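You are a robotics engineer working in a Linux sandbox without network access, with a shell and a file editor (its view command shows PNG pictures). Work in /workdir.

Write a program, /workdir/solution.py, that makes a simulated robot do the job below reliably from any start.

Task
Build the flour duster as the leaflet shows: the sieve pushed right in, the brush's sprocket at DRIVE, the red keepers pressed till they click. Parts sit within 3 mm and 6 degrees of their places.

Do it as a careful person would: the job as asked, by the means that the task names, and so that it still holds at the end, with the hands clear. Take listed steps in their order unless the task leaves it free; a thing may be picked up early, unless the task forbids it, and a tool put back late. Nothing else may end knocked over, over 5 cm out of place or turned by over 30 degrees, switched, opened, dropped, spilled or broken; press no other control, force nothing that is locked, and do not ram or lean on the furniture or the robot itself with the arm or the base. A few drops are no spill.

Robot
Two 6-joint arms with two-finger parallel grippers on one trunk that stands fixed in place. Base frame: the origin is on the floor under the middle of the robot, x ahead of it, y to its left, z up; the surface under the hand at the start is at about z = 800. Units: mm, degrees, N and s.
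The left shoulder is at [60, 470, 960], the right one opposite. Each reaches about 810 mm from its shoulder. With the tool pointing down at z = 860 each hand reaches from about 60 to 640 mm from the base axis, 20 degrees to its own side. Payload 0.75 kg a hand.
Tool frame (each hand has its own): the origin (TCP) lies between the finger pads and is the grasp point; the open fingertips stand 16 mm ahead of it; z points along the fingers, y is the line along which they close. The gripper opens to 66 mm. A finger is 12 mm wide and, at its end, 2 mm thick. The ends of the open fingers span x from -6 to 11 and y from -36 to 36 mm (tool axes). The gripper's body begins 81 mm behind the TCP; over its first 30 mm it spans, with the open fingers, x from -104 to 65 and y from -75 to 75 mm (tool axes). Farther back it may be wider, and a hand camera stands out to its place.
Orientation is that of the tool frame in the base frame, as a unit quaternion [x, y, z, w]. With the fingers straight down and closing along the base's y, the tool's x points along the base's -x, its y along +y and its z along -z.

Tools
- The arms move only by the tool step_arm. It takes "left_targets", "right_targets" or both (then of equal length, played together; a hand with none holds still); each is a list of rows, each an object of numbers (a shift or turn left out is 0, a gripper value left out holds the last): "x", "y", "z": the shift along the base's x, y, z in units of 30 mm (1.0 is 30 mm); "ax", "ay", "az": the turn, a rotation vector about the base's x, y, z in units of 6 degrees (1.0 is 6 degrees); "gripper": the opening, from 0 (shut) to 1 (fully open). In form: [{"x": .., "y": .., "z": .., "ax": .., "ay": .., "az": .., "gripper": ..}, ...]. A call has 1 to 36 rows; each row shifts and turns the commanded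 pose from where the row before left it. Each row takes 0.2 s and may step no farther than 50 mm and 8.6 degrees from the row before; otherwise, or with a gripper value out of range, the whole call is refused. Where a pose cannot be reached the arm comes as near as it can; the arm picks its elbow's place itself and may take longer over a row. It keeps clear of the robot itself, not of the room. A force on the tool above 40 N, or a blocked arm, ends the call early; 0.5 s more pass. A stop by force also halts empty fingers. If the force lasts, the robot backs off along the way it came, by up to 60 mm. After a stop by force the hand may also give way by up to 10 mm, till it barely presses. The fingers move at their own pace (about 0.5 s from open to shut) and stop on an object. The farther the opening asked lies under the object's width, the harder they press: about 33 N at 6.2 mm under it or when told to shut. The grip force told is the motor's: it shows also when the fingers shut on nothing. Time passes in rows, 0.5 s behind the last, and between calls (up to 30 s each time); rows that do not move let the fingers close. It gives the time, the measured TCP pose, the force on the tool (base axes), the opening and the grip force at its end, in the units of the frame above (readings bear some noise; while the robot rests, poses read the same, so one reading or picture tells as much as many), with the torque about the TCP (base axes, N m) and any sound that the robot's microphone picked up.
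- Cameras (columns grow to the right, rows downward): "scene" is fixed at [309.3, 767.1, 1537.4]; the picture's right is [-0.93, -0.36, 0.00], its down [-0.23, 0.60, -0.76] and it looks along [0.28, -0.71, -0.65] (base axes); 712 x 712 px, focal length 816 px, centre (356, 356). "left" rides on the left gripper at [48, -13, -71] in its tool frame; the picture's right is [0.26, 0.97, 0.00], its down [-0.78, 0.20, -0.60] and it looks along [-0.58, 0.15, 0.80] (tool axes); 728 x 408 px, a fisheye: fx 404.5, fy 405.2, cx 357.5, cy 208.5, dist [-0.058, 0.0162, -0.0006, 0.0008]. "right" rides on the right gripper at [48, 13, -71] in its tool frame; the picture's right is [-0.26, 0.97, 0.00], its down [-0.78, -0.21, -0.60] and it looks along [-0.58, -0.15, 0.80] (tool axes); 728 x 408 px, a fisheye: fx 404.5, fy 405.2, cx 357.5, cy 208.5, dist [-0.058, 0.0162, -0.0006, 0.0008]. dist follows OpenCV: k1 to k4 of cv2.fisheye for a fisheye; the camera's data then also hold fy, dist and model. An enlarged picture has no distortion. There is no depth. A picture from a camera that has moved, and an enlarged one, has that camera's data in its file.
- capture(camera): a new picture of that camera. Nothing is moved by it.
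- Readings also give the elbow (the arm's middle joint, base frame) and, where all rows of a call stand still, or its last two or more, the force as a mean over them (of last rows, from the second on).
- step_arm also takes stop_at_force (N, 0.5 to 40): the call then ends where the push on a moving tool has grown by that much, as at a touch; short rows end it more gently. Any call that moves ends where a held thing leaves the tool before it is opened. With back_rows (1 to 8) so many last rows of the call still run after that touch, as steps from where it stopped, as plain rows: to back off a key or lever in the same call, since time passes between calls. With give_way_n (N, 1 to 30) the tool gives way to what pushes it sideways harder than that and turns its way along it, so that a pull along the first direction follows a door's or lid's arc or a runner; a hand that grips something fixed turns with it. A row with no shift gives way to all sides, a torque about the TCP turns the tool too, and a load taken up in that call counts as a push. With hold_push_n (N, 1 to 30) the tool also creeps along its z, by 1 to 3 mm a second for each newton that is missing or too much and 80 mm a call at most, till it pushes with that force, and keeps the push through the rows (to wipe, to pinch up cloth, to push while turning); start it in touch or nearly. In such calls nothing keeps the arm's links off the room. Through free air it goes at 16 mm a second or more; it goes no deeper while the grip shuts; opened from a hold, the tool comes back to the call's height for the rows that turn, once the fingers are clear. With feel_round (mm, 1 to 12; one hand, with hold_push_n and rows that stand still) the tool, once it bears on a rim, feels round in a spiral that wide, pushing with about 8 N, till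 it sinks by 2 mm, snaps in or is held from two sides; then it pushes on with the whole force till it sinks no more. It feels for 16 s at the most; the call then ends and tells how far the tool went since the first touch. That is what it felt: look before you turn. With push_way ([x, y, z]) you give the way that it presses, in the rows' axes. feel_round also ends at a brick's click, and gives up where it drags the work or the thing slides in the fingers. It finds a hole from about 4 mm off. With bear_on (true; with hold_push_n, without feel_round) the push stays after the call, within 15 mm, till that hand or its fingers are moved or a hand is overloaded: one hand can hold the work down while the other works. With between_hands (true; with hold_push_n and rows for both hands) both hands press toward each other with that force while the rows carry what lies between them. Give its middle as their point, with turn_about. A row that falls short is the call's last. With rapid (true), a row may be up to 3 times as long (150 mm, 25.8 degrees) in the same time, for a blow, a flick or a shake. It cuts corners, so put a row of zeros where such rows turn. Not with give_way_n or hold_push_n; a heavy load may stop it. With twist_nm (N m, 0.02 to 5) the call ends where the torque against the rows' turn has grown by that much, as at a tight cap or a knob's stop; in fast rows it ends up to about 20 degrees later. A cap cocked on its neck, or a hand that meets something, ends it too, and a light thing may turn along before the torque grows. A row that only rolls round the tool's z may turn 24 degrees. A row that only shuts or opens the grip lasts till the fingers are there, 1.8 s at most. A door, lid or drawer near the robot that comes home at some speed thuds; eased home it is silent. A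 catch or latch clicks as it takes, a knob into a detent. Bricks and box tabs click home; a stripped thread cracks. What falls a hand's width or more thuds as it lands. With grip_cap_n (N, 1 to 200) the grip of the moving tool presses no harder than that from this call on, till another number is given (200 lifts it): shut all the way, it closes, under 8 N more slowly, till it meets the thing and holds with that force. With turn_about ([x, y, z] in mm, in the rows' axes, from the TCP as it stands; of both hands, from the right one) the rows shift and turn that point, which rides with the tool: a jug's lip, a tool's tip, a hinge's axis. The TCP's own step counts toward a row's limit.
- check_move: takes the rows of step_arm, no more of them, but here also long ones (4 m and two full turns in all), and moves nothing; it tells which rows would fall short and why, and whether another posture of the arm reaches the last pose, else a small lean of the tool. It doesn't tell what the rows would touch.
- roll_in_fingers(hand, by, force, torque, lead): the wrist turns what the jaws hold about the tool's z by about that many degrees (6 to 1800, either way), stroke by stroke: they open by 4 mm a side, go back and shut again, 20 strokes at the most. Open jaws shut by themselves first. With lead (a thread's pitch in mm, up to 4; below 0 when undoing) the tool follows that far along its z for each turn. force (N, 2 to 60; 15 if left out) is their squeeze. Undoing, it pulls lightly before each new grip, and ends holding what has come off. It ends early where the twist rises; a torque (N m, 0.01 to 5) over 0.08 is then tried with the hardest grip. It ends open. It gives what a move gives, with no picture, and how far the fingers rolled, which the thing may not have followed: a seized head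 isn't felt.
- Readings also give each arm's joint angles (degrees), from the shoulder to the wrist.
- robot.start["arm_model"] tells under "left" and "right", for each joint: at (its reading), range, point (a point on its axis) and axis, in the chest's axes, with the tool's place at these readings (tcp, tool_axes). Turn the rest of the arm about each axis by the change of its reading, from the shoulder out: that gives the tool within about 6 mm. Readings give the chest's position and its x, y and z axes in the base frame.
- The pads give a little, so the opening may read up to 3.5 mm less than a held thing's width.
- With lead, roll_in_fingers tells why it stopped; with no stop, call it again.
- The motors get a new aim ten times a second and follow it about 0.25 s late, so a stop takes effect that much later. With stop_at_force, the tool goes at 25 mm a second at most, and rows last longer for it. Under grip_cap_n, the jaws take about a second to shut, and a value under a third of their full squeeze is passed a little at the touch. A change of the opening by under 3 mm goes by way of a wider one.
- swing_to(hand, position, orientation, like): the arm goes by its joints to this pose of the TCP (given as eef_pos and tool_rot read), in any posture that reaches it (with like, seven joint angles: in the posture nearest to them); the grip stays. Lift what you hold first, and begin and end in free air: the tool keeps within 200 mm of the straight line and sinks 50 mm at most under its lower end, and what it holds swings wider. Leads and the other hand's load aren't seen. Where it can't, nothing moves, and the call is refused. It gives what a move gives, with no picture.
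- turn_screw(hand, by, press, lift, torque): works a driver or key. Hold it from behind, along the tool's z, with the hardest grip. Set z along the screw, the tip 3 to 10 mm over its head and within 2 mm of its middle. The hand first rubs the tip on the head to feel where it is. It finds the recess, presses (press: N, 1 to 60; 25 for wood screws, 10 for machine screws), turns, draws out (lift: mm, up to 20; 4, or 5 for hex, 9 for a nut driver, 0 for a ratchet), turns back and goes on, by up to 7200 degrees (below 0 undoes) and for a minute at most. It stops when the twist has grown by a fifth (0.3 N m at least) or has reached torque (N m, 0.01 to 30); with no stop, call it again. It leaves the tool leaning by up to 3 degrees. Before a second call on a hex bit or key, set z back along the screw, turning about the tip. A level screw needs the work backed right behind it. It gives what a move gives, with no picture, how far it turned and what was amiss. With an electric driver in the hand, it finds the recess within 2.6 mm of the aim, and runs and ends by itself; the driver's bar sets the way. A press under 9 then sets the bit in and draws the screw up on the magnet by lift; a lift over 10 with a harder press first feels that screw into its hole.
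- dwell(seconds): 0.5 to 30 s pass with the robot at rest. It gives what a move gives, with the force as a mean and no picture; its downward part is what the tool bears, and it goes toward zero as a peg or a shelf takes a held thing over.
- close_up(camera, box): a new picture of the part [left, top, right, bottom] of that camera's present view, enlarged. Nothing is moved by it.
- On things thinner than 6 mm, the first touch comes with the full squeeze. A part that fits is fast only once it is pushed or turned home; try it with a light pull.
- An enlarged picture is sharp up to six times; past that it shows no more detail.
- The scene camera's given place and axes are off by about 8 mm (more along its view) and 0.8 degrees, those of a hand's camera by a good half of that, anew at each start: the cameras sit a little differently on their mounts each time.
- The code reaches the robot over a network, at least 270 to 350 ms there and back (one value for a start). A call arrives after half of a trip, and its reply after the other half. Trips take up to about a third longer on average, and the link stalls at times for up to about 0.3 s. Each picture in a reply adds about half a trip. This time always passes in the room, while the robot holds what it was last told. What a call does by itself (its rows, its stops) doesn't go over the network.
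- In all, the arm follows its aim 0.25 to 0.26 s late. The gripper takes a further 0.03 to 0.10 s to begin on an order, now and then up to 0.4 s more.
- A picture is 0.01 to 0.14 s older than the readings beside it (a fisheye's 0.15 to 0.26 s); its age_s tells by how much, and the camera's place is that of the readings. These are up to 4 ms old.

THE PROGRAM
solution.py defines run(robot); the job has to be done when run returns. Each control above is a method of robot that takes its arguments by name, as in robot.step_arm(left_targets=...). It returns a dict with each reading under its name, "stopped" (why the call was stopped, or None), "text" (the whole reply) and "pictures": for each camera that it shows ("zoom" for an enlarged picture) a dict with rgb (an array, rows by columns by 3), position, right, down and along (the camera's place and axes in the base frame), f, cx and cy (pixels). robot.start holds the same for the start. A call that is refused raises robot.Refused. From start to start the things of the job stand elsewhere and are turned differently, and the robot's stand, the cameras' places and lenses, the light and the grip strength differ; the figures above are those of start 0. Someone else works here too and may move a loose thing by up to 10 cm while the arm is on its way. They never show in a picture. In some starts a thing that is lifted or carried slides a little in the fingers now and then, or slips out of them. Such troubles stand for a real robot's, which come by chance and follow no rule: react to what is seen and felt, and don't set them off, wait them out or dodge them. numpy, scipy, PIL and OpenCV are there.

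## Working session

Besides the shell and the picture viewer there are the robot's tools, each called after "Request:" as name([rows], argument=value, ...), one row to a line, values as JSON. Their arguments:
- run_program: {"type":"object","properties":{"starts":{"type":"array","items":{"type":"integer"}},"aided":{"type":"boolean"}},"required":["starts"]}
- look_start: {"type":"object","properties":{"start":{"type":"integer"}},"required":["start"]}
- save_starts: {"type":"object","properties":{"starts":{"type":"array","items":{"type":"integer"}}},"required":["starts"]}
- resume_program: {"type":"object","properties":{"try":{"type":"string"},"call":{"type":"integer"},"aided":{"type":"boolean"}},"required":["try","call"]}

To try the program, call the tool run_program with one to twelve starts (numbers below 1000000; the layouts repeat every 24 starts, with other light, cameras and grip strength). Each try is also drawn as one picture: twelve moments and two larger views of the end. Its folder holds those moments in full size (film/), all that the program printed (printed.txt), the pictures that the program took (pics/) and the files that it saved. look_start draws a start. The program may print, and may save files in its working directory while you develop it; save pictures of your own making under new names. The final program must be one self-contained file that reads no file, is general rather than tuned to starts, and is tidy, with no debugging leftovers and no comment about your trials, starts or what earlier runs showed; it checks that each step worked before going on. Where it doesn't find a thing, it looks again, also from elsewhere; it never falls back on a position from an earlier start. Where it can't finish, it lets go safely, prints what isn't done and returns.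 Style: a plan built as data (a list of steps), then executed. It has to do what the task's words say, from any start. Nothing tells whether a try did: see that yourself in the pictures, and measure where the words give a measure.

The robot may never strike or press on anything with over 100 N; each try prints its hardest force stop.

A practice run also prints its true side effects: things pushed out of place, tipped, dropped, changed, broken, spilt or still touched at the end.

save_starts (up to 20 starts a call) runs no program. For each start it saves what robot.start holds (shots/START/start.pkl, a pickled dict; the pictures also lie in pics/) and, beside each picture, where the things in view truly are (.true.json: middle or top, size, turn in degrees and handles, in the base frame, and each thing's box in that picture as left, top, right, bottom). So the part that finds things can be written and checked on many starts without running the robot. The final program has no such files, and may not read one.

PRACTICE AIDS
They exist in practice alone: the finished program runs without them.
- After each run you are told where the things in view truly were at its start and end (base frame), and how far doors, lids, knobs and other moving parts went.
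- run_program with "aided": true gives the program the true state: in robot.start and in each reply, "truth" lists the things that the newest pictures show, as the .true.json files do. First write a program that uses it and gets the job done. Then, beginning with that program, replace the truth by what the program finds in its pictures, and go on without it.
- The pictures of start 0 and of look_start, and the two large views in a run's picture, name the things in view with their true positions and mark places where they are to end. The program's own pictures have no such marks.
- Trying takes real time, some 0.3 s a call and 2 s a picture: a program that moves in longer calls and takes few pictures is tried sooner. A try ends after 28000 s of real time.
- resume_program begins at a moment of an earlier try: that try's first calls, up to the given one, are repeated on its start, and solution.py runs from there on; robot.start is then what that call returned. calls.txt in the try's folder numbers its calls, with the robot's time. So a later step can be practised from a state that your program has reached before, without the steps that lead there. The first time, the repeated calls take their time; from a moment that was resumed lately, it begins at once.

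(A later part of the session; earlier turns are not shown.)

```bash
cd /workdir && cat src/e_world.py
```

```text
from d_arm import *
# ---------------------------------------------------------------- what is where, and how the hands get there

SURE = 1.3


class Thing:
    """A part on the table. seat is its pose in the trough once it is fitted."""

    def __init__(self, name, part):
        self.name, self.part, self.pose, self.seat, self.latched = name, part, None, None, False
        self.misses, self.rested, self.footing, self.strayed = collections.Counter(), [], 0.0, False

    def cost(self, grip):
        """How unwelcome a grip is, the more so where its like has missed before."""
        return grip.cost + 6 * self.misses[grip.width]

    def near(self, T, distance, angle):
        return any(np.less(gap(self.pose @ twin, T), (distance, angle)).all() for twin in self.part.twins)

    def way_up(self, picture, T):
        """The same pose, but a keeper's foot at the end that this picture and the earlier ones speak for."""
        if self.part is not KEEPER:
            return T
        same = self.pose is not None and norm(apply(T, KEEPER.solid.middle) - self.middle) < 30
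        votes = chamfers(picture, T) - chamfers(picture, T @ KEEPER_OVER)
        votes += self.footing * T[:3, 2] @ self.pose[:3, 2] if same else 0
        self.footing = min(abs(votes), 1.2)
        return T if votes > -0.1 else T @ KEEPER_OVER

    @property
    def middle(self):
        return apply(self.pose, self.part.solid.middle)

    @property
    def solid(self):
        return self.part.solid, self.pose


def around(place, radius):
    return place + radius * np.vstack([np.eye(3), -np.eye(3), unit(box(-1, 1, -1, 1, -1, 1))])


class World:
    def __init__(self, robot):
        self.link = Link(robot)
        self.scene = SceneCamera(self.link)
        self.arms = self.left, self.right = Arm(self.link, 'left', 1), Arm(self.link, 'right', -1)
        self.trough = Thing('trough', TROUGH)
        self.things = [self.trough] + [Thing(name, part) for name, part in (
            ('lid', LID), ('sieve', SIEVE), ('brush', BRUSH), ('keeper', KEEPER), ('keeper', KEEPER),
            ('bearing', BEARING), ('bearing', BEARING))]
        self.boards, self.fence, self.fingertips, self.front, self.room = [], [], {}, None, None

    # ---- room to move

    def other(self, arm):
        return self.right if arm is self.left else self.left

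    def loose(self, *but):
        """The things that are known and in no hand."""
        return [thing for thing in self.things if thing.pose is not None and thing not in but
                and all(arm.load is not thing for arm in self.arms)]

    def obstacles(self, *but):
        return [thing.solid for thing in self.loose(*but)] + [(BOARD, T) for T in self.boards]

    def inset(self, points):
        """How far points lie in from the table's near edge."""
        return (points[..., :2] - self.room[:2, 3]) @ self.room[:2, 0] + 10

    def free_at(self, points, solids):
        """How far points lie from these solids, seen from above."""
        def cells(places):
            return np.clip((places[..., :2] + 1000) / 4, 0, 499).astype(np.int32)

        free = np.ones((500, 500), np.uint8)
        for solid, T in solids:
            for piece in solid.pieces:
                cv2.fillConvexPoly(free, cv2.convexHull(cells(apply(T, piece))), 0)
        at = cells(points)
        return 4 * cv2.distanceTransform(free, cv2.DIST_L2, 5)[at[..., 1], at[..., 0]]

    def put(self, thing, T):
        """Notes where a thing is; what is fitted goes with the trough."""
        thing.pose = T
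        if thing is self.trough:
            self.front = -T[:3, 1]
            for fitted in self.things:
                if fitted.seat is not None:
                    fitted.pose = T @ fitted.seat

    def sweep(self, arm, start, goal, opening, detour):
        """Tool poses on the way to a goal by the joints, swung in by a detour and out as far as it takes to pass
        the other arm."""
        begin, end, other = arm.backward(start, 0), arm.backward(goal), self.other(arm)
        distance, angle = gap(start, goal)
        ranked = []
        for swing in (0, 8, 16, 26, 38):
            rows = int(max(distance / 33, angle / 7, np.abs(end - begin).max() / 8) + abs(swing - detour) / 2) + 1
            course = np.linspace(begin, end, 2 * rows + 1)
            bulge = np.minimum(4 * (0.5 - np.abs(np.linspace(-0.5, 0.5, len(course)))), 1)
            course[:, 0] += arm.sign * (swing - detour) * bulge
            poses = [arm.forward(q) for q in course]
            nearby = other.bulk(other.tcp) + self.fence * (swing > detour)
            crowding = np.mean([22 - max(clearance(arm.bulk(T, opening), nearby, 22), 0) for T in poses])
            ranked.append((crowding + swing / 100, poses))
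            if crowding == 0 or distance < 60 and angle < 20:
                break
        return min(ranked, key=first)[1]

    def crowds_fence(self, solids):
        """By how much a hand comes too near the stores. Its load may droop in the fingers."""
        drooped = [(solid, shift(z=-0.4 * solid.radius) @ T) for solid, T in solids[3:]]
        return 18 - max(clearance(slimmed(solids) + drooped, self.fence, 18), -2)

    def crossings(self, arm, start, goal, opening):
        """Ways across that pass over the parts, the plainest and lowest first, as (cost, poses)."""
        corners = corners_of(arm.solids(np.eye(4), opening))
        obstacles = [thing.solid for thing in self.loose()] + [(BOARD_WITH_RESTS, T) for T in self.boards]
        for detour in (0, 8, 16, 26):
            sweep = self.sweep(arm, start, goal, opening, detour)
            for height in (18, 45, 62, 85, 110, 135, 170)[gap(start, goal)[0] > 60:]:
                lifts = [max(TABLE + height - apply(T, corners)[:, 2].min(), 0) for T in sweep]
                path = [arm.forward(arm.backward(shift(z=up) @ T, 21 + min(up / 6, 13))) for up, T in zip(lifts, sweep)]
                if height == 170 or all(clearance(arm.solids(T, opening), obstacles, 12) >= 12 for T in path):
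                    yield height / 40 + detour / 6, path

    def route(self, arm, start, goal, opening):
        """The easiest way to a pose that keeps clear of everything: up, across and down."""
        ranked = []
        for cost, path in self.crossings(arm, start, goal, opening):
            tight = [self.crowds_fence(arm.solids(T, opening)) for T in path]
            ranked.append((cost + max(tight) + 3 * np.mean(tight), path))
            if max(tight) <= 0:
                break
        path = min(ranked, key=first)[1]
        rise = straight([start, path[0]], 25) + [path[0]] if gap(start, path[0])[0] > 3 else []
        fall = [path[-1]] + straight([path[-1], goal], 20) if gap(path[-1], goal)[0] > 3 else []
        return rise + path[2::2] + fall

    def gets_past(self, arm, goal):
        """Whether a free hand gets to a pose, and home from there, past the other arm with its load."""
        other = self.other(arm)
        busy = other.bulk(other.tcp)
        least = min(clearance(arm.bulk(arm.tcp, WIDE), busy) - 3, 12)
        return not other.load or all(clearance(arm.bulk(T, WIDE), busy) >= least
                                     for ends in ((arm.tcp, goal), (goal, arm.home)) for T in self.route(arm, *ends, WIDE))

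    def travel(self, arm, goal, opening=None, beside_other=False):
        if not beside_other:
            self.park(self.other(arm))
        arm.follow(self.route(arm, arm.tcp, goal, max(opening or 0, arm.width)), opening)

    def park(self, arm):
        if gap(arm.tcp, arm.home)[0] > 40 and not arm.load:
            self.travel(arm, arm.home, beside_other=True)

    def stand_clear(self):
        for arm in self.arms:
            self.park(arm)

    def viewpoints(self, thing, arms, place=None, distance=None, turn_by=50):
        """Tool poses from which a hand's camera sees the thing, the nearest and easiest first, as (arm, pose)."""
        place = thing.middle if place is None else place
        distance = distance or 150 + 1.05 * thing.part.solid.radius
        ranked = []
        for arm, farther in itertools.product(arms, (0, 90, 180)):
            lens = arm.fix @ arm.lens.camera
            target = lens[:3, 3] + (distance + farther) * unit(lens[:3, 2] - 0.22 * lens[:3, 1])
            azimuths = heading(place - arm.shoulder) + np.arange(-turn_by, turn_by + 1, 25)
            rotations = [aimed(*angles) for angles in itertools.product(azimuths, (-10, 5, 20, 35), (-45, 0, 45))]
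            poses = np.array([pose(R, place - R @ target) for R in rotations])
            costs = arm.strain(poses) + np.linalg.norm(poses[:, :3, 3] - arm.tcp[:3, 3], axis=1) / 300 + farther / 9
            costs += np.abs(poses[:, 2, :3] @ unit(target - lens[:3, 3]) + 0.77) * 6
            ranked += [(cost, arm, T) for cost, T in zip(costs, poses) if cost < np.inf and T[0, 3] > 200]
        hiders = [other.solid for other in self.loose(thing) if thing.seat is None or other is not self.trough]
        for _, arm, T in sorted(ranked, key=first):
            eye, other = apply(T, arm.lens.camera[:3, 3]), self.other(arm)
            busy = other.bulk(other.tcp if other.load else other.home)
            hidden = any(solid.hides(apply(inverse(S), [place]), apply(inverse(S), eye), 6)[0]
                         for solid, S in (busy[2:3] if thing is self.trough else hiders))
            if (not hidden and corners_of(arm.solids(T))[:, 2].min() > TABLE + 35
                    and clearance(arm.solids(T, WIDE), self.obstacles() + self.fence, 25) >= 25
                    and clearance(arm.bulk(T, WIDE), busy, 35) >= 35):
                yield arm, T

    # ---- seeing

    def picture(self, camera, points, *of):
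        """A picture of some things, in which the hands and the other things count as hiding them."""
        picture = camera.zoom(points)
        picture.hiders = [thing.solid for thing in self.loose(*of)
                          if angle_between(thing.middle - camera.eye, points.mean(0) - camera.eye) < 50]
        for arm in self.arms:
            if arm is camera or gap(arm.tcp, arm.home)[0] > 40:
                picture.hiders += [entry for entry in arm.solids()[:3 if arm.load in of else 4] if entry[0] is not PALM]
            if arm is camera and arm.load not in of:
                for solid, T in arm.solids()[:2]:
                    picture.cover(solid.pieces[:1], T)
        return picture

    def spot(self, thing, camera, guess, span):
        """Looks for a thing within span of a guessed pose. Gives the rating and the pose."""
        solid = thing.part.solid
        picture = self.picture(camera, around(apply(guess, solid.middle), solid.radius * 0.9 + span), thing)
        score, T = recognise(thing.part, picture, guess, span)
        if thing.part in SMALL:
            score *= ramp(share_shown(thing.part.solid, picture, T), 0.3, 0.9)
        return score, thing.way_up(picture, thing.part.tidy(T))

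    def grounded(self, thing, T, eye):
        """A pose seen from afar, slid along the view till the part rests on the table or on a board,
        unless it has clearly come to lie on something higher."""
        ray = T[:3, 3] - eye
        on_board = any(np.abs(apply(inverse(board), T[:3, 3])[:2]).max() < 131 for board in self.boards)
        above = apply(T, thing.part.solid.corners)[:, 2].min() - TABLE - 8 * on_board
        return T if above > 25 and thing.strayed and thing.part.tumbled else pose(None, ray * -above / ray[2]) @ T

    def overviews(self):
        """The scene camera, then the hand cameras from above the table."""
        self.stand_clear()
        yield self.scene
        for y, x, tilt in ((200, 330, 0), (-200, 330, 0), (-380, 400, 5), (400, 400, 5), (60, 300, -20), (380, 270, -25),
                           (-300, 270, -25), (130, 480, 10), (-130, 480, 10)):
            arm = self.left if y > 0 else self.right
            if not arm.load:
                self.travel(arm, pose(aimed(0, tilt), (x, y, 1050)))
                yield arm

    def leads(self, thing, picture):
        """Poses in which a picture may show the thing, the likeliest first."""
        part = thing.part
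        if part is TROUGH:
            places = [np.array([x, y, TABLE + 46.0]) for x in (420, 540, 660) for y in (-120, 0, 120)]
            found = [search(part, picture, place, 70, part.rotations[:30])[0] for place in places
                     if picture.shows(picture.project(place))]
        else:
            taken = [picture.project(other.middle) for other in self.loose() if other.part is part]
            places = [place for place in blobs(part, picture)[:12]
                      if all(norm(picture.project(place) - at) > 18 * picture.scale(place) for at in taken)]
            found = [search(part, picture, place, 50 if part.tumbled else 10, part.rotations[::2])[0] for place in places]
            if thing.strayed and part.tumbled:
                found += [search(part, picture, picture.on_plane(picture.project(place), TABLE + height), 50, part.tumbled)[0]
                          for place in places[:3] for height in (20, 55, 95)]
        return [T for _, T in sorted(found, key=first, reverse=True)[:3]]

    def survey(self, things):
        """Finds those of these things whose place is not known."""
        cameras = self.overviews()
        while missing := [thing for thing in things if thing.pose is None]:
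            camera = next(cameras, None)
            if camera is None:
                raise Setback('the %s is nowhere to be seen' % missing[0].name)
            picture = camera.whole()
            for thing in missing:
                for guess in self.leads(thing, picture):
                    score, T = self.spot(thing, camera, guess, 0.25 * thing.part.solid.radius + 8)
                    T = self.stood(T, camera.eye) if thing is self.trough else self.grounded(thing, T, camera.eye)
                    if score > SURE and all(norm(T[:3, 3] - other.pose[:3, 3]) > 20
                                            for other in self.loose() if other.part is thing.part):
                        self.put(thing, T)
                        break

    def examine(self, thing):
        """Takes a close look at a thing with a hand's camera; if it is gone, it is sought anew."""
        for _ in range(3):
            self.survey([thing])
            tried = []
            for arm, T in self.viewpoints(thing, [arm for arm in self.arms if not arm.load]):
                if all(gap(T, earlier)[1] > 35 for earlier in tried) and self.gets_past(arm, T):
                    tried.append(T)
                    self.travel(arm, T, WIDE)
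                    score, found = self.spot(thing, arm, thing.pose, 30)
                    if score > SURE or score > 0.9 and thing.near(found, 12, 5):
                        return self.put(thing, self.stood(found, arm.eye) if thing is self.trough else found)
                    if len(tried) == 2 or score < 0.9:
                        break
            thing.pose, thing.strayed = None, True
        raise Setback('the %s cannot be made out' % thing.name)

    def stood(self, T, eye):
        """The trough's pose level on the table, its front on the side where it is known to be."""
        ray = apply(T, TROUGH.solid.middle) - eye
        middle = eye + ray * (TABLE + TROUGH.solid.middle[2] - eye[2]) / ray[2]
        T = flat(middle[0], middle[1], TABLE, heading(T[:, 0]))
        return T @ HALF_TURN if self.front is not None and T[:3, 1] @ self.front > 0 else T

    # ---- calibration

    def align_camera(self, arm):
        """Measures where a hand's camera sits, from its open fingers seen against the wall."""
        for tilt in (62, 75, 50):
            self.travel(arm, pose(aimed(0, tilt), (380, 200 * arm.sign, 1080)), WIDE, beside_other=True)
            picture = arm.zoom(apply(arm.tcp, FINGER_EDGES.points))
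            T, _ = best_of(free_fit(FINGER_EDGES, picture, arm.tcp @ shift(*offset), (5, 6, 0.1, 0.1))
                           for offset in [(0, 0, 0), *box(-9, 9, -9, 9, -9, 9)])
            T, score = free_fit(FINGER_EDGES, picture, pose(arm.tcp[:3, :3], T[:3, 3]), (3, 3, 0.3, 0.3))
            if score > 0.5:
                arm.fix = inverse(T) @ arm.tcp @ arm.fix
                self.fingertips[arm.name] = apply(inverse(arm.fix), PAD)
                return
        raise Setback('the %s fingers cannot be made out' % arm.name)

    def measure_arms(self):
        """Looks at the trough from many sides to learn how far joints and cameras are off.
        A view that disagrees with the others is left out. The views vote on which end is which."""
        self.survey([self.trough])
        sightings, votes = [], []

        def note(camera, span):
            score, T = self.spot(self.trough, camera, self.trough.pose, span)
            if score > 1.15:
                votes.append(gap(T, self.trough.pose)[1] < 90)
                seen = inverse(camera.carrier @ camera.fix) @ (T if votes[-1] else T @ HALF_TURN)
                sightings.append((camera, camera.joints, seen))
                if self.calibrate(sightings) > 2:
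                    sightings[:] = min(itertools.combinations(sightings, len(sightings) - 1), key=self.calibrate)
                    self.calibrate(sightings)
            return sum(source is camera for source, _, _ in sightings)

        note(self.scene, 30)
        for arm in self.arms:
            easy = (T for _, T in self.viewpoints(self.trough, [arm], turn_by=75) if arm.strain(T) < 5)
            views = list(itertools.islice(easy, 36))
            if not views:
                raise Setback('the %s hand finds no place to look from' % arm.name)
            joints, taken, good = arm.backward(np.array(views)) * (2, 1, 1, 1, 1, 0.5), [0], 0
            while good < 4 and len(taken) < 9:
                self.travel(arm, views[taken[-1]])
                good = note(arm, 40 if good else 70)
                taken.append(np.linalg.norm(joints[:, None] - joints[taken], axis=2).min(1).argmax())
            if good < 4 or self.calibrate(sightings) > 2:
                self.trough.pose = None
                raise Setback('the views of the trough disagree')
        if np.mean(votes) < 0.5:
            self.put(self.trough, self.trough.pose @ HALF_TURN)

    def calibrate(self, sightings):
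        """Chooses the joint offsets, the cameras' fixes and the trough's pose that explain the
        sightings best. Gives the misfit that is left, in standard errors."""
        cameras, start = [*self.arms, self.scene], self.trough.pose
        doubts = np.r_[np.tile([1.5, 0.4, 0.4, 3, 1.5, 2.5], 2), np.tile([5, 5, 5, 0.25, 0.25, 0.25], 2),
                       10, 10, 18, 0.8, 0.8, 0.8, 200, 200, 30]

        def misfits(values):
            values = values * doubts
            self.left.offsets, self.right.offsets = values[:6], values[6:12]
            for camera, fix in zip(cameras, values[12:30].reshape(3, 6)):
                camera.fix = nudge(np.eye(4), fix)
            self.put(self.trough, start @ flat(*values[30:32], 0, values[32]))
            rows = []
            for camera, joints, seen in sightings:
                carrier = camera.carrier if joints is None else camera.forward(joints + camera.offsets)
                expected = inverse(carrier @ camera.fix) @ self.trough.pose
                ray = apply(seen, TROUGH.solid.middle) - camera.lens.camera[:3, 3]
                miss = apply(expected, TROUGH.solid.middle) - apply(seen, TROUGH.solid.middle)
                depth = miss @ unit(ray)
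                rows.append(np.r_[(miss - depth * unit(ray)) / (0.001 * norm(ray)), depth / (0.004 * norm(ray)),
                                  rotvec(inverse(seen) @ expected) / 0.25])
            rows += [(apply(arm.fix, self.fingertips[arm.name]) - PAD) / 0.15 for arm in self.arms]
            return np.concatenate(rows)

        def all_misfits(values):
            return np.r_[misfits(values), values]

        values = least_squares(all_misfits, np.zeros(33), max_nfev=6).x
        values = least_squares(all_misfits, values, loss='soft_l1', f_scale=1.5, max_nfev=10).x
        return float(np.sqrt(np.mean(misfits(values) ** 2)))

    def find_parts(self):
        """Finds the boards, all parts and the table's corner, by which the stores on the table go."""
        self.stand_clear()
        self.room = table_in(self.scene.whole())
        for y in (-320, -390):
            if self.room is None:
                self.travel(self.right, pose(aimed(0, -25), (270, y, 1050)))
                self.room = table_in(self.right.whole())
        for camera in self.overviews():
            seen = boards_in(camera.whole())
            self.boards += [T for T in seen if all(gap(T, known)[0] > 150 for known in self.boards)]
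            if len(self.boards) > 1:
                break
        else:
            raise Setback('the boards are nowhere to be seen')
        if self.room is None:
            self.room = shift(*max(self.boards, key=lambda T: T[1, 3])[:3, 3] - LEFT_BOARD)
        self.fence = [(STORES, self.room)]
        self.survey(self.things)
```

```bash
cd /workdir && sed -n 1,400p src/f_skills.py
```

```text
from e_world import *
# ---------------------------------------------------------------- handling the parts

# seat: the part's pose in the trough. out: the way back out of it, in the trough's axes. The part is measured at
# hover, lined up at ready, has entered after the places of inside and is pushed on to home: these are offsets from
# the seat; what is laid in is not pushed. slack: how well it must be lined up. spare: how much the fingers
# open to let go. watched: from how many sides the other hand's camera looks on; with none, the hand's own does.
Fitting = collections.namedtuple('Fitting', 'part seat out hover ready inside home slack spare watched')
Sighting = collections.namedtuple('Sighting', 'pose ray')
Move = collections.namedtuple('Move', 'arm grip goal')

WORK = (385.0, 50.0, -146.0)
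BEFORE = 38
OUTLINE = Solid([box(-120, 120, -60, 60, 0, 88)], step=10)
FOREGROUND = Solid([box(-90, 90, -165, 0, 0, 88)], step=10)


def fused(sightings):
    """The pose that agrees best with sightings from several sides, each trusted little along its ray."""
    base = sightings[0].pose
    weights = [np.eye(3) - 0.97 * np.outer(ray, ray) for _, ray in sightings]
    place = np.linalg.solve(sum(weights), sum(weight @ T[:3, 3] for weight, (T, _) in zip(weights, sightings)))
    return pose(rot(np.mean([rotvec(T @ inverse(base)) for T, _ in sightings], 0)) @ base[:3, :3], place)


class Builder(World):
    def __init__(self, robot, fittings):
        super().__init__(robot)
        self.fittings, self.work, self.reserved = fittings, flat(*WORK[:2], TABLE, WORK[2]), []
        self.trough_doubted, self.waiting = False, []

    # ---- choosing grips and places

    def holder(self, thing):
        return next((arm for arm in self.arms if arm.load is thing), None)

    def assembly(self, fitting):
        """The trough and all that is in it by the time of a fitting, in the trough's frame."""
        earlier = itertools.takewhile(lambda other: other is not fitting, self.fittings)
        return [(TROUGH.solid, np.eye(4))] + [(other.part.solid, other.seat) for other in earlier]

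    def enters(self, fitting, twin, grip, margin=None):
        """Whether the hand has room to put a part in with this grip, and to let go."""
        if margin is None:
            margin = 2 if fitting.part is BEARING else 0.5
        end = shift(z=max(fitting.home[2], 0)) @ fitting.seat @ twin @ grip.pose
        return clearance(hand_at(end, grip.width + 2.5), self.assembly(fitting), max(margin, 0.5)) >= margin

    def has_room(self, thing, T, grip, margin):
        """Whether the open hand has room round a thing that lies at T."""
        hand, itself = hand_at(T @ grip.pose, grip.opening), [] if self.holder(thing) else [(thing.part.solid, T)]
        palm = [(SLIM_PALM, T @ grip.pose @ shift(z=z)) for z in (0, -BEFORE)]
        return (corners_of(hand)[:, 2].min() > TABLE + 0.5
                and clearance(hand, itself + [(ROOMY_BOARD if margin > 1 else BOARD, S) for S in self.boards], 0.5) >= 0.5
                and clearance(palm, self.fence) >= max(2 * margin, 1)
                and clearance(hand, [other.solid for other in self.loose(thing)], margin) >= margin)

    def moves(self, thing, goals, costs, margin, grips=None):
        """Moves that take a thing to one of these poses, the easiest first."""
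        holder, ranked, grips = self.holder(thing), [], grips or thing.part.grips
        if holder:
            grips = [Grip(inverse(holder.hold), holder.width + 1.5, min(holder.width + 10, WIDE), 0)]
        poses = np.array([grip.pose for grip in grips])
        for arm in [holder] if holder else self.arms:
            taking = np.zeros(1) if holder else arm.strain(thing.pose @ poses) + [thing.cost(grip) for grip in grips]
            usable = (index for index in np.argsort(taking) if taking[index] < np.inf
                      and (holder or self.has_room(thing, thing.pose, grips[index], margin)))
            for index in itertools.islice(usable, 60):
                total = taking[index] + arm.strain(goals @ poses[index]) + costs
                ranked += [(total[row], Move(arm, grips[index], row))
                           for row in np.argsort(total)[:200] if total[row] < np.inf]
        return [move for _, move in sorted(ranked, key=first)]

    def askew(self, thing):
        """Grips that meet a small part at an angle; it turns between the pads."""
        turned = []
        for angle, grip in itertools.product((-36, -24, -12, 12, 24, 36), thing.part.grips * (thing.part in SMALL)):
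            pads, R = apply(grip.pose, PAD), rot(thing.pose[2, :3] * angle)
            turned.append(Grip(pose(R, pads - R @ pads) @ grip.pose, grip.width, grip.opening + abs(angle) / 4,
                               grip.cost + (angle / 18) ** 2))
        return turned

    def within_reach(self, thing):
        return bool(self.moves(thing, thing.pose[None], np.zeros(1), 5))

    def move_in(self, thing, fitting):
        """A move that fits the thing straight away, if there is one. Its goal is the twin to be used."""
        twins = thing.part.twins
        seats = np.array([shift(z=8) @ self.trough.pose @ shift(*fitting.ready) @ fitting.seat @ twin for twin in twins])
        return next((move._replace(goal=twins[move.goal]) for move in self.moves(thing, seats, np.zeros(len(seats)), 2)
                     if self.enters(fitting, twins[move.goal], move.grip, 0.5 if move.arm.load else None)), None)

    def onward(self, part, places, fitting):
        """How much trouble it will be to fit a part from each of these poses."""
        trouble = np.full(len(places), np.inf)
        upright = np.array([grip.pose for grip in part.grips if grip.pose[2, 2] < -0.6 and grip.cost < 5][::3])
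        final = [(grip, twin) for grip in part.grips if grip.pose[2, 2] < -0.6 for twin in part.twins]
        for arm in self.arms:
            strains = arm.strain(np.array([self.work @ fitting.seat @ twin @ grip.pose for grip, twin in final]))
            ranked = sorted(zip(strains + [grip.cost for grip, _ in final], final), key=first)
            good = list(itertools.islice(((cost, grip.pose) for cost, (grip, twin) in ranked
                                          if cost < np.inf and self.enters(fitting, twin, grip)), 5))
            if good:
                far = np.linalg.norm(places[:, :2, 3] - arm.shoulder[:2], axis=1) / 100
                direct = (arm.strain(places[:, None] @ np.array([T for _, T in good])) + [cost for cost, _ in good]).min(1)
                trouble = np.min([trouble, direct, 16 + far + arm.strain(places[:, None] @ upright).min(1), 45 + 3 * far], 0)
        return trouble

    def barred_to(self, thing):
        """Where a thing is not to lie. The room before the trough's front is kept for the sieve, till that is in."""
        kept = any(other.part is SIEVE and other.seat is None and other is not thing for other in self.things)
        return [entry for entry in self.reserved if kept or entry[0] is not FOREGROUND]

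    def move_aside(self, thing, fitting):
        """A move that sets the thing down out of the way, where it is easier to fit from, if there is one.
        With no fitting it is set down just as it is held."""
        part, solid, holder = thing.part, thing.part.solid, self.holder(thing)
        rests = part.rests if thing.pose[2, 2] < 0.6 else part.rests[:1]
        rotations = turns(rests, 15) if fitting else turns([thing.pose[:3, :3]], 30)
        lying = np.array([pose(R, (*-(R @ solid.middle)[:2], -(solid.corners @ R[2]).min())) for R in rotations])
        spots = np.array([shift(x, y, TABLE) for x in range(265, 640, 35) for y in range(-420, 520, 35)])
        places = (spots[:, None] @ lying).reshape(-1, 4, 4)
        filling = np.array(list(itertools.product(*(np.linspace(low, high, int((high - low) / 25) + 2)
                                                    for low, high in zip(solid.low, solid.high)))))
        covered = filling @ places[:, :3, :3].swapaxes(1, 2) + places[:, None, :3, 3]
        taken = self.obstacles(thing) + self.barred_to(thing) + self.fence
        free = np.minimum(self.free_at(covered, taken), self.inset(covered)).min(1)
        places, covered, free = places[free > 18], covered[free > 18], free[free > 18]
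        costs = np.linalg.norm(places[:, :3, 3] - thing.pose[:3, 3], axis=1) / 150 + np.maximum(30 - free, 0) / 2
        costs += np.maximum(90 - self.free_at(covered, self.fence).min(1), 0) / 12
        costs += 3 * (np.abs(places[:, 2, 1]) > 0.9)
        for earlier in thing.rested:
            alike = np.abs(places[:, :3, :3] - earlier[:3, :3]).max((1, 2)) < 0.5
            costs += 8 * alike * (np.linalg.norm(places[:, :3, 3] - earlier[:3, 3], axis=1) < 60)
        if fitting:
            costs += self.onward(part, places, fitting)
        if holder:
            raised = np.minimum(sunk(places @ inverse(holder.hold), holder.width + 16), 8 if fitting else 25)
            places[:, 2, 3], costs = places[:, 2, 3] + raised, costs + 3 * raised
        for margin, grips in ((5, None), (5, self.askew(thing)), (0.5, part.grips + self.askew(thing))):
            for move in self.moves(thing, places, costs, margin, grips):
                if self.has_room(thing, places[move.goal], move.grip, 8):
                    return move._replace(goal=places[move.goal])
        return self.move_aside(thing, None) if fitting and holder else None

    def blockers(self, thing):
        """The hand at the grip that the fewest things keep it from, and those things."""
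        others, ranked = [other for other in self.loose(thing) if other.seat is None], []
        for arm, grip, _ in self.moves(thing, thing.pose[None], np.zeros(1), -np.inf, thing.part.grips + self.askew(thing)):
            hand = hand_at(thing.pose @ grip.pose, grip.opening)
            near = [other for other in others if clearance(hand, [other.solid], 6) < 6]
            if near and not any(other in self.waiting for other in near):
                ranked.append((len(near) + len(ranked) / 50, hand, near))
        if not ranked:
            raise Setback('no hand can take the %s' % thing.name)
        return min(ranked, key=first)[1:]

    # ---- taking and setting down

    def take(self, thing, arm, grip):
        """Has a last look at a thing from just before the fingers, and grips it."""
        self.travel(arm, thing.pose @ grip.pose @ shift(z=-BEFORE), grip.opening)
        part = thing.part
        picture = self.picture(arm, around(thing.middle, part.solid.radius + 10), thing)
        T, edges = free_fit(part.solid, picture, thing.pose, (2.5, 3, 4, 4) if part in SMALL else (3, 3, 1.5, 1.5), 3)
        moved, _ = gap(part.tidy(T) @ grip.pose, thing.pose @ grip.pose)
        if rating(part, picture, T, edges) < 1.1 and edges < 0.45 or moved > 9:
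            raise Setback('the %s is not where it was' % thing.name)
        self.put(thing, thing.way_up(picture, part.tidy(T)))
        if thing.pose[:3, 2] @ T[:3, 2] < 0:
            raise Setback('the %s is the other way up' % thing.name)
        self.close_on(thing, arm, grip)

    def close_on(self, thing, arm, grip):
        """Goes in with the open fingers, unless they land on something, and shuts them."""
        target = thing.pose @ grip.pose
        before = target @ shift(z=-20)
        room = (grip.opening - grip.width) / 2

        def arrived(within):
            ahead, aside, short = arm.miss(target) @ target[:3, :3]
            return abs(aside) < room + 2 and (np.hypot(ahead, short) < within if thing.part in SMALL else short < 9)

        for attempt in range(3):
            if room < 4 or attempt:
                arm.home_in(before, target[:3, 2], target[:3, :3], (3, 0.7, 6))
            else:
                arm.go(before)
                arm.reach(before, 2)
            arm.go(target, pace=7, pressing=True)
            if arrived(10):
                arm.push = np.zeros(6)
                arm.reach(target @ shift(z=0.5), 1.3, 2)
                if arrived(3.5 + attempt / 2):
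                    break
            arm.go(before)
        else:
            thing.misses[grip.width] += 1
            arm.balked.append(arm.backward(target) - arm.offsets)
            arm.go(before @ shift(z=-15))
            raise Setback('the fingers do not get round the %s' % thing.name)
        miss = inverse(arm.tcp) @ target
        miss[1, 3] = 0
        arm.jaws(0)
        axes = np.vstack([grip.pose[:3, :3], -grip.pose[:3, :3]])
        square = axes[axes[:, 1].argmax()] if thing.part in SMALL else Y
        if not -4.5 < arm.width - grip.width < 2.5 + angle_between(square, Y) / 2.5:
            thing.misses[grip.width] += 1
            self.release(arm, grip.opening)
            raise Setback('the fingers missed the %s' % thing.name)
        turned = pose(rot(np.degrees(np.cross(square, Y)) * (arm.width < grip.width + 0.5)))
        arm.hold = miss @ shift(*PAD) @ turned @ shift(*-PAD) @ inverse(grip.pose)
        arm.load, arm.gripped, arm.setbacks = thing, arm.width, 0

    def lift(self, arm):
        """Raises what is held; a sieve that lies under the trough's front wall is first drawn out."""
        solid, T = arm.load.part.solid, arm.tcp @ arm.hold
        if arm.load.part is SIEVE and clearance([(solid, shift(z=z) @ T) for z in (5, 10, 16, 22)], [self.trough.solid]) < 0:
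            within = apply(inverse(self.trough.pose) @ T, solid.corners)[:, 1].max() + 40
            arm.go(shift(*self.front * np.clip(within, 0, 80)) @ arm.tcp, pace=6)
        arm.go(shift(z=22) @ arm.tcp)

    def release(self, arm, opening, back=35):
        """Opens the fingers and draws them back."""
        if arm.load:
            self.put(arm.load, arm.tcp @ arm.hold)
        arm.load = None
        arm.jaws(opening)
        arm.go(arm.tcp @ shift(z=-back))

    def measure_hold(self, arm, picture=None, doubt=(1.5, 0.6, 1.5, 1.5, 4, 1.5)):
        """Measures how the thing lies in the fingers: it may have slid, or swung round the line between the pads.
        Gives whether it could be made out."""
        thing, pads = arm.load, arm.tcp @ shift(*PAD)
        if arm.emptied:
            raise Setback('the %s has slipped out of the fingers' % thing.name)
        thing.pose = arm.tcp @ arm.hold
        picture = picture or self.picture(arm, around(thing.middle, thing.part.solid.radius + 15), thing)
        T, edges = close_fit(thing.part.solid, picture, thing.pose, doubt, pads)
        for angles in ((-15, 0, 15), (-60, -45, -30, 30, 45, 60)):
            other, match = best_of(fit(thing.part.solid, picture, pads @ turn(Y, angle) @ inverse(pads) @ thing.pose,
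                                       np.maximum(doubt, (5, 1, 5, 3, 7, 3)), pads, 48) for angle in angles)
            if match > edges + 0.05 + 0.002 * gap(T, other)[1]:
                T, edges = other, match
            if edges > 0.38:
                break
        if edges > 0.25:
            thing.pose = thing.part.tidy(T)
            arm.hold = inverse(arm.tcp) @ thing.pose
        return edges > 0.25

    def set_down(self, arm, place):
        thing = arm.load
        self.travel(arm, shift(z=18) @ place @ inverse(arm.hold))
        if arm.setbacks < 4:
            self.measure_hold(arm)
        target = place @ inverse(arm.hold)
        if sunk(target) > 4 or arm.strain(shift(z=sunk(target)) @ target) == np.inf:
            raise Setback('the %s has shifted in the fingers' % thing.name)
        target = shift(z=sunk(target)) @ target
        arm.reach(shift(z=10) @ target, 3)
        arm.go(shift(z=-0.5) @ target, pace=4, pressing=True)
        if arm.miss(target)[2] < -2.5:
            arm.go(shift(z=arm.miss(target)[2]) @ arm.tcp, pace=4, pressing=True)
        arm.relax()
        thing.rested.append(place)
        down = arm.tcp
        self.release(arm, arm.width + 12)
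        if thing.part in SMALL:
            self.shed(thing, arm, down)

    def clinging(self, thing, arm):
        """The side of the finger on which a thing still hangs after it was let go, else 0."""
        hanging = {side: arm.tcp @ shift(y=side * (arm.width - arm.gripped) / 2) @ arm.hold for side in (1, -1)}
        solids = [(thing.part.solid, T) for T in (thing.pose, *hanging.values())]
        picture = self.picture(arm, np.vstack([corners_of(solids), around(thing.middle, 30)]), thing)
        ranked = [(max(track(thing.part, picture, thing.pose, (2.5, 3, 4, 4), 2)[0], SURE), 0)]
        for side, T in hanging.items():
            score, found = track(thing.part, picture, T, (1.5, 1.5, 5, 5), 2)
            ranked.append((score * (gap(found, T)[0] < 10), side))
        return max(ranked)[1]

    def shed(self, thing, arm, down):
        """Wipes a thing that clings to a finger off on the table, where the tool stood to set it down."""
        for rock in (0, 10, -10, 18, -18):
            side = self.clinging(thing, arm)
            if not side:
                return
            low = shift(z=-4) @ down
            wiped = low @ shift(*TIP + 5 * side * Y) @ turn(Y, rock) @ shift(*-TIP)
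            arm.go(down, low, wiped, pace=4, pressing=True)
            arm.go(down @ shift(z=-35))
        raise Setback('the %s clings to a finger' % thing.name)

    def put_aside(self, thing, fitting):
        move = self.move_aside(thing, fitting)
        if move is None and not self.holder(thing):
            self.free_up(thing)
            self.examine(thing)
            move = self.move_aside(thing, fitting)
        if move and not move.arm.load:
            self.take(thing, move.arm, move.grip)
            self.lift(move.arm)
            if gap(move.arm.hold, inverse(move.grip.pose))[1] > 8:
                thing.pose = move.arm.tcp @ move.arm.hold
                move = self.move_aside(thing, fitting)
        if move is None:
            raise Setback('there is no way to put the %s aside' % thing.name)
        self.set_down(move.arm, move.goal)

    def fitting_of(self, thing):
        return next(fitting for fitting in self.fittings if fitting.part is thing.part)

    def free_up(self, thing):
        """Clears away what keeps the hands from a thing."""
        hand, blockers = self.blockers(thing)
        reserved, waiting = self.reserved, self.waiting
        self.reserved, self.waiting = reserved + hand, waiting + [thing]
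        try:
            for other in sorted(blockers, key=lambda other: other is not self.trough):
                self.examine(other)
                if other is self.trough:
                    self.slide_trough(self.haul_path(self.stands_clear_of(hand + [thing.solid])))
                else:
                    self.put_aside(other, self.fitting_of(other))
        finally:
            self.reserved, self.waiting = reserved, waiting

    # ---- bringing the trough within reach

    def haul_path(self, goals):
        """Trough poses from where it stands to one of these (x, y, heading), clear of the boards and of most parts."""
        start = np.array([*self.trough.pose[:2, 3], heading(self.trough.pose[:, 0])])
        fitted = [thing for thing in self.things if thing.seat is not None]
        obstacles = [(apply(T, solid.skin[::len(solid.skin) // 70 + 1])[:, :2], solid is BOARD)
                     for solid, T in self.obstacles(self.trough, *fitted)]
        chance, best = np.random.default_rng(0), (np.inf,)
        for trial in range(500):
            goal = np.array(goals[trial % len(goals)], float)
            goal[2] = start[2] + wrap(goal[2] - start[2])
            via = start + (goal - start) * np.r_[[chance.uniform(0.3, 1)] * 2, chance.uniform(0, 1)]
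            via += chance.normal(size=3) * (15, 30, 25) * chance.uniform(0, 1) * min(norm(goal - start) / 150, 1)
            legs = [(a, b, norm((b - a) * (1, 1, 2.2))) for a, b in ((start, via), (via, goal))]
            path = np.vstack([np.linspace(a, b, int(length / 12) + 2)[1:] for a, b, length in legs])
            c, s = np.cos(np.radians(path[:, 2:])), np.sin(np.radians(path[:, 2:]))
            reach = 120 * np.abs(c[:, 0]) + 60 * np.abs(s[:, 0])
            cost = sum(length for _, _, length in legs) / 100 + norm(goal[:2] - goals[0][:2]) / 12
            cost += np.maximum(reach - 10 - self.inset(path), 0).max() + np.maximum(self.inset(path) + reach - 540, 0).mean()
            for points, board in obstacles:
                dx, dy = points[:, 0] - path[:, :1], points[:, 1] - path[:, 1:2]
                apart = np.maximum(np.abs(dx * c + dy * s) - 120, np.abs(dy * c - dx * s) - 60).min(1)
                cost += (np.maximum(16 - apart, 0) ** 2).sum() / 100 if board else 2.0 * (apart.min() < 14)
            best = min(best, (cost, trial, path))
        return [flat(x, y, TABLE, yaw) for x, y, yaw in best[2]]

    def stroke(self, path):
        """The grip that takes the trough farthest along a path, as a move whose goal is that much of the path."""
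        poses, ranked = np.array([self.trough.pose] + path), []
        for arm in self.arms:
            strains = arm.strain(poses[:, None] @ np.array([grip.pose for grip in TROUGH.grips]))
            for grip, strain in zip(TROUGH.grips, strains.T):
                steps = int(np.cumprod(strain < np.inf).sum()) - 1
                steps = min(steps, 7 if grip.cost > 2 else 14 if grip.cost else steps)
                if steps > 0:
                    ranked.append((strain[0] + strain[:steps + 1].mean() + 2 * self.trough.cost(grip) - 0.7 * steps,
                                   Move(arm, grip, path[:steps])))
        for _, move in sorted(ranked, key=first):
            if self.has_room(self.trough, self.trough.pose, move.grip, 1):
                return move
        raise Setback('no hand can take the trough')

    def slide_trough(self, path):
        """Slides the trough along a path as far as one grip takes it."""
        arm, grip, stretch = self.stroke(path)
        self.take(self.trough, arm, grip)
        try:
            arm.follow([T @ grip.pose for T in stretch], pressing=True)
            for _ in range(2):
                if max(gap(arm.tcp, stretch[-1] @ grip.pose)) > 4:
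                    arm.go(stretch[-1] @ grip.pose, pressing=True)
            arm.relax()
        finally:
            self.release(arm, grip.opening)
        self.examine(self.trough)

    def stands_clear_of(self, solids):
        """The nearest stands (x, y, heading) for the trough that keep it well away from these solids."""
        here, ranked = self.trough.pose, []
        others = [thing.solid for thing in self.loose(self.trough) if thing.seat is None] + [(BOARD, T) for T in self.boards]
        for dx, dy in itertools.product(range(-160, 161, 20), repeat=2):
            there = shift(dx, dy) @ here
            if clearance([(OUTLINE, there)], solids, 20) >= 20 and self.inset(apply(there, OUTLINE.corners)).min() > 0:
                crowded = sum(clearance([(OUTLINE, there)], [other], 12) < 12 for other in others)
                ranked.append((np.hypot(dx, dy) + dx / 2 + 150 * crowded, np.r_[there[:2, 3], heading(here[:, 0])]))
        if not ranked:
            raise Setback('the trough cannot make way')
        return [stand for _, stand in sorted(ranked, key=first)[:3]]

    def in_way(self, thing):
        """Whether a part lies in the trough's way, or would be shut off from the hands by it."""
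```

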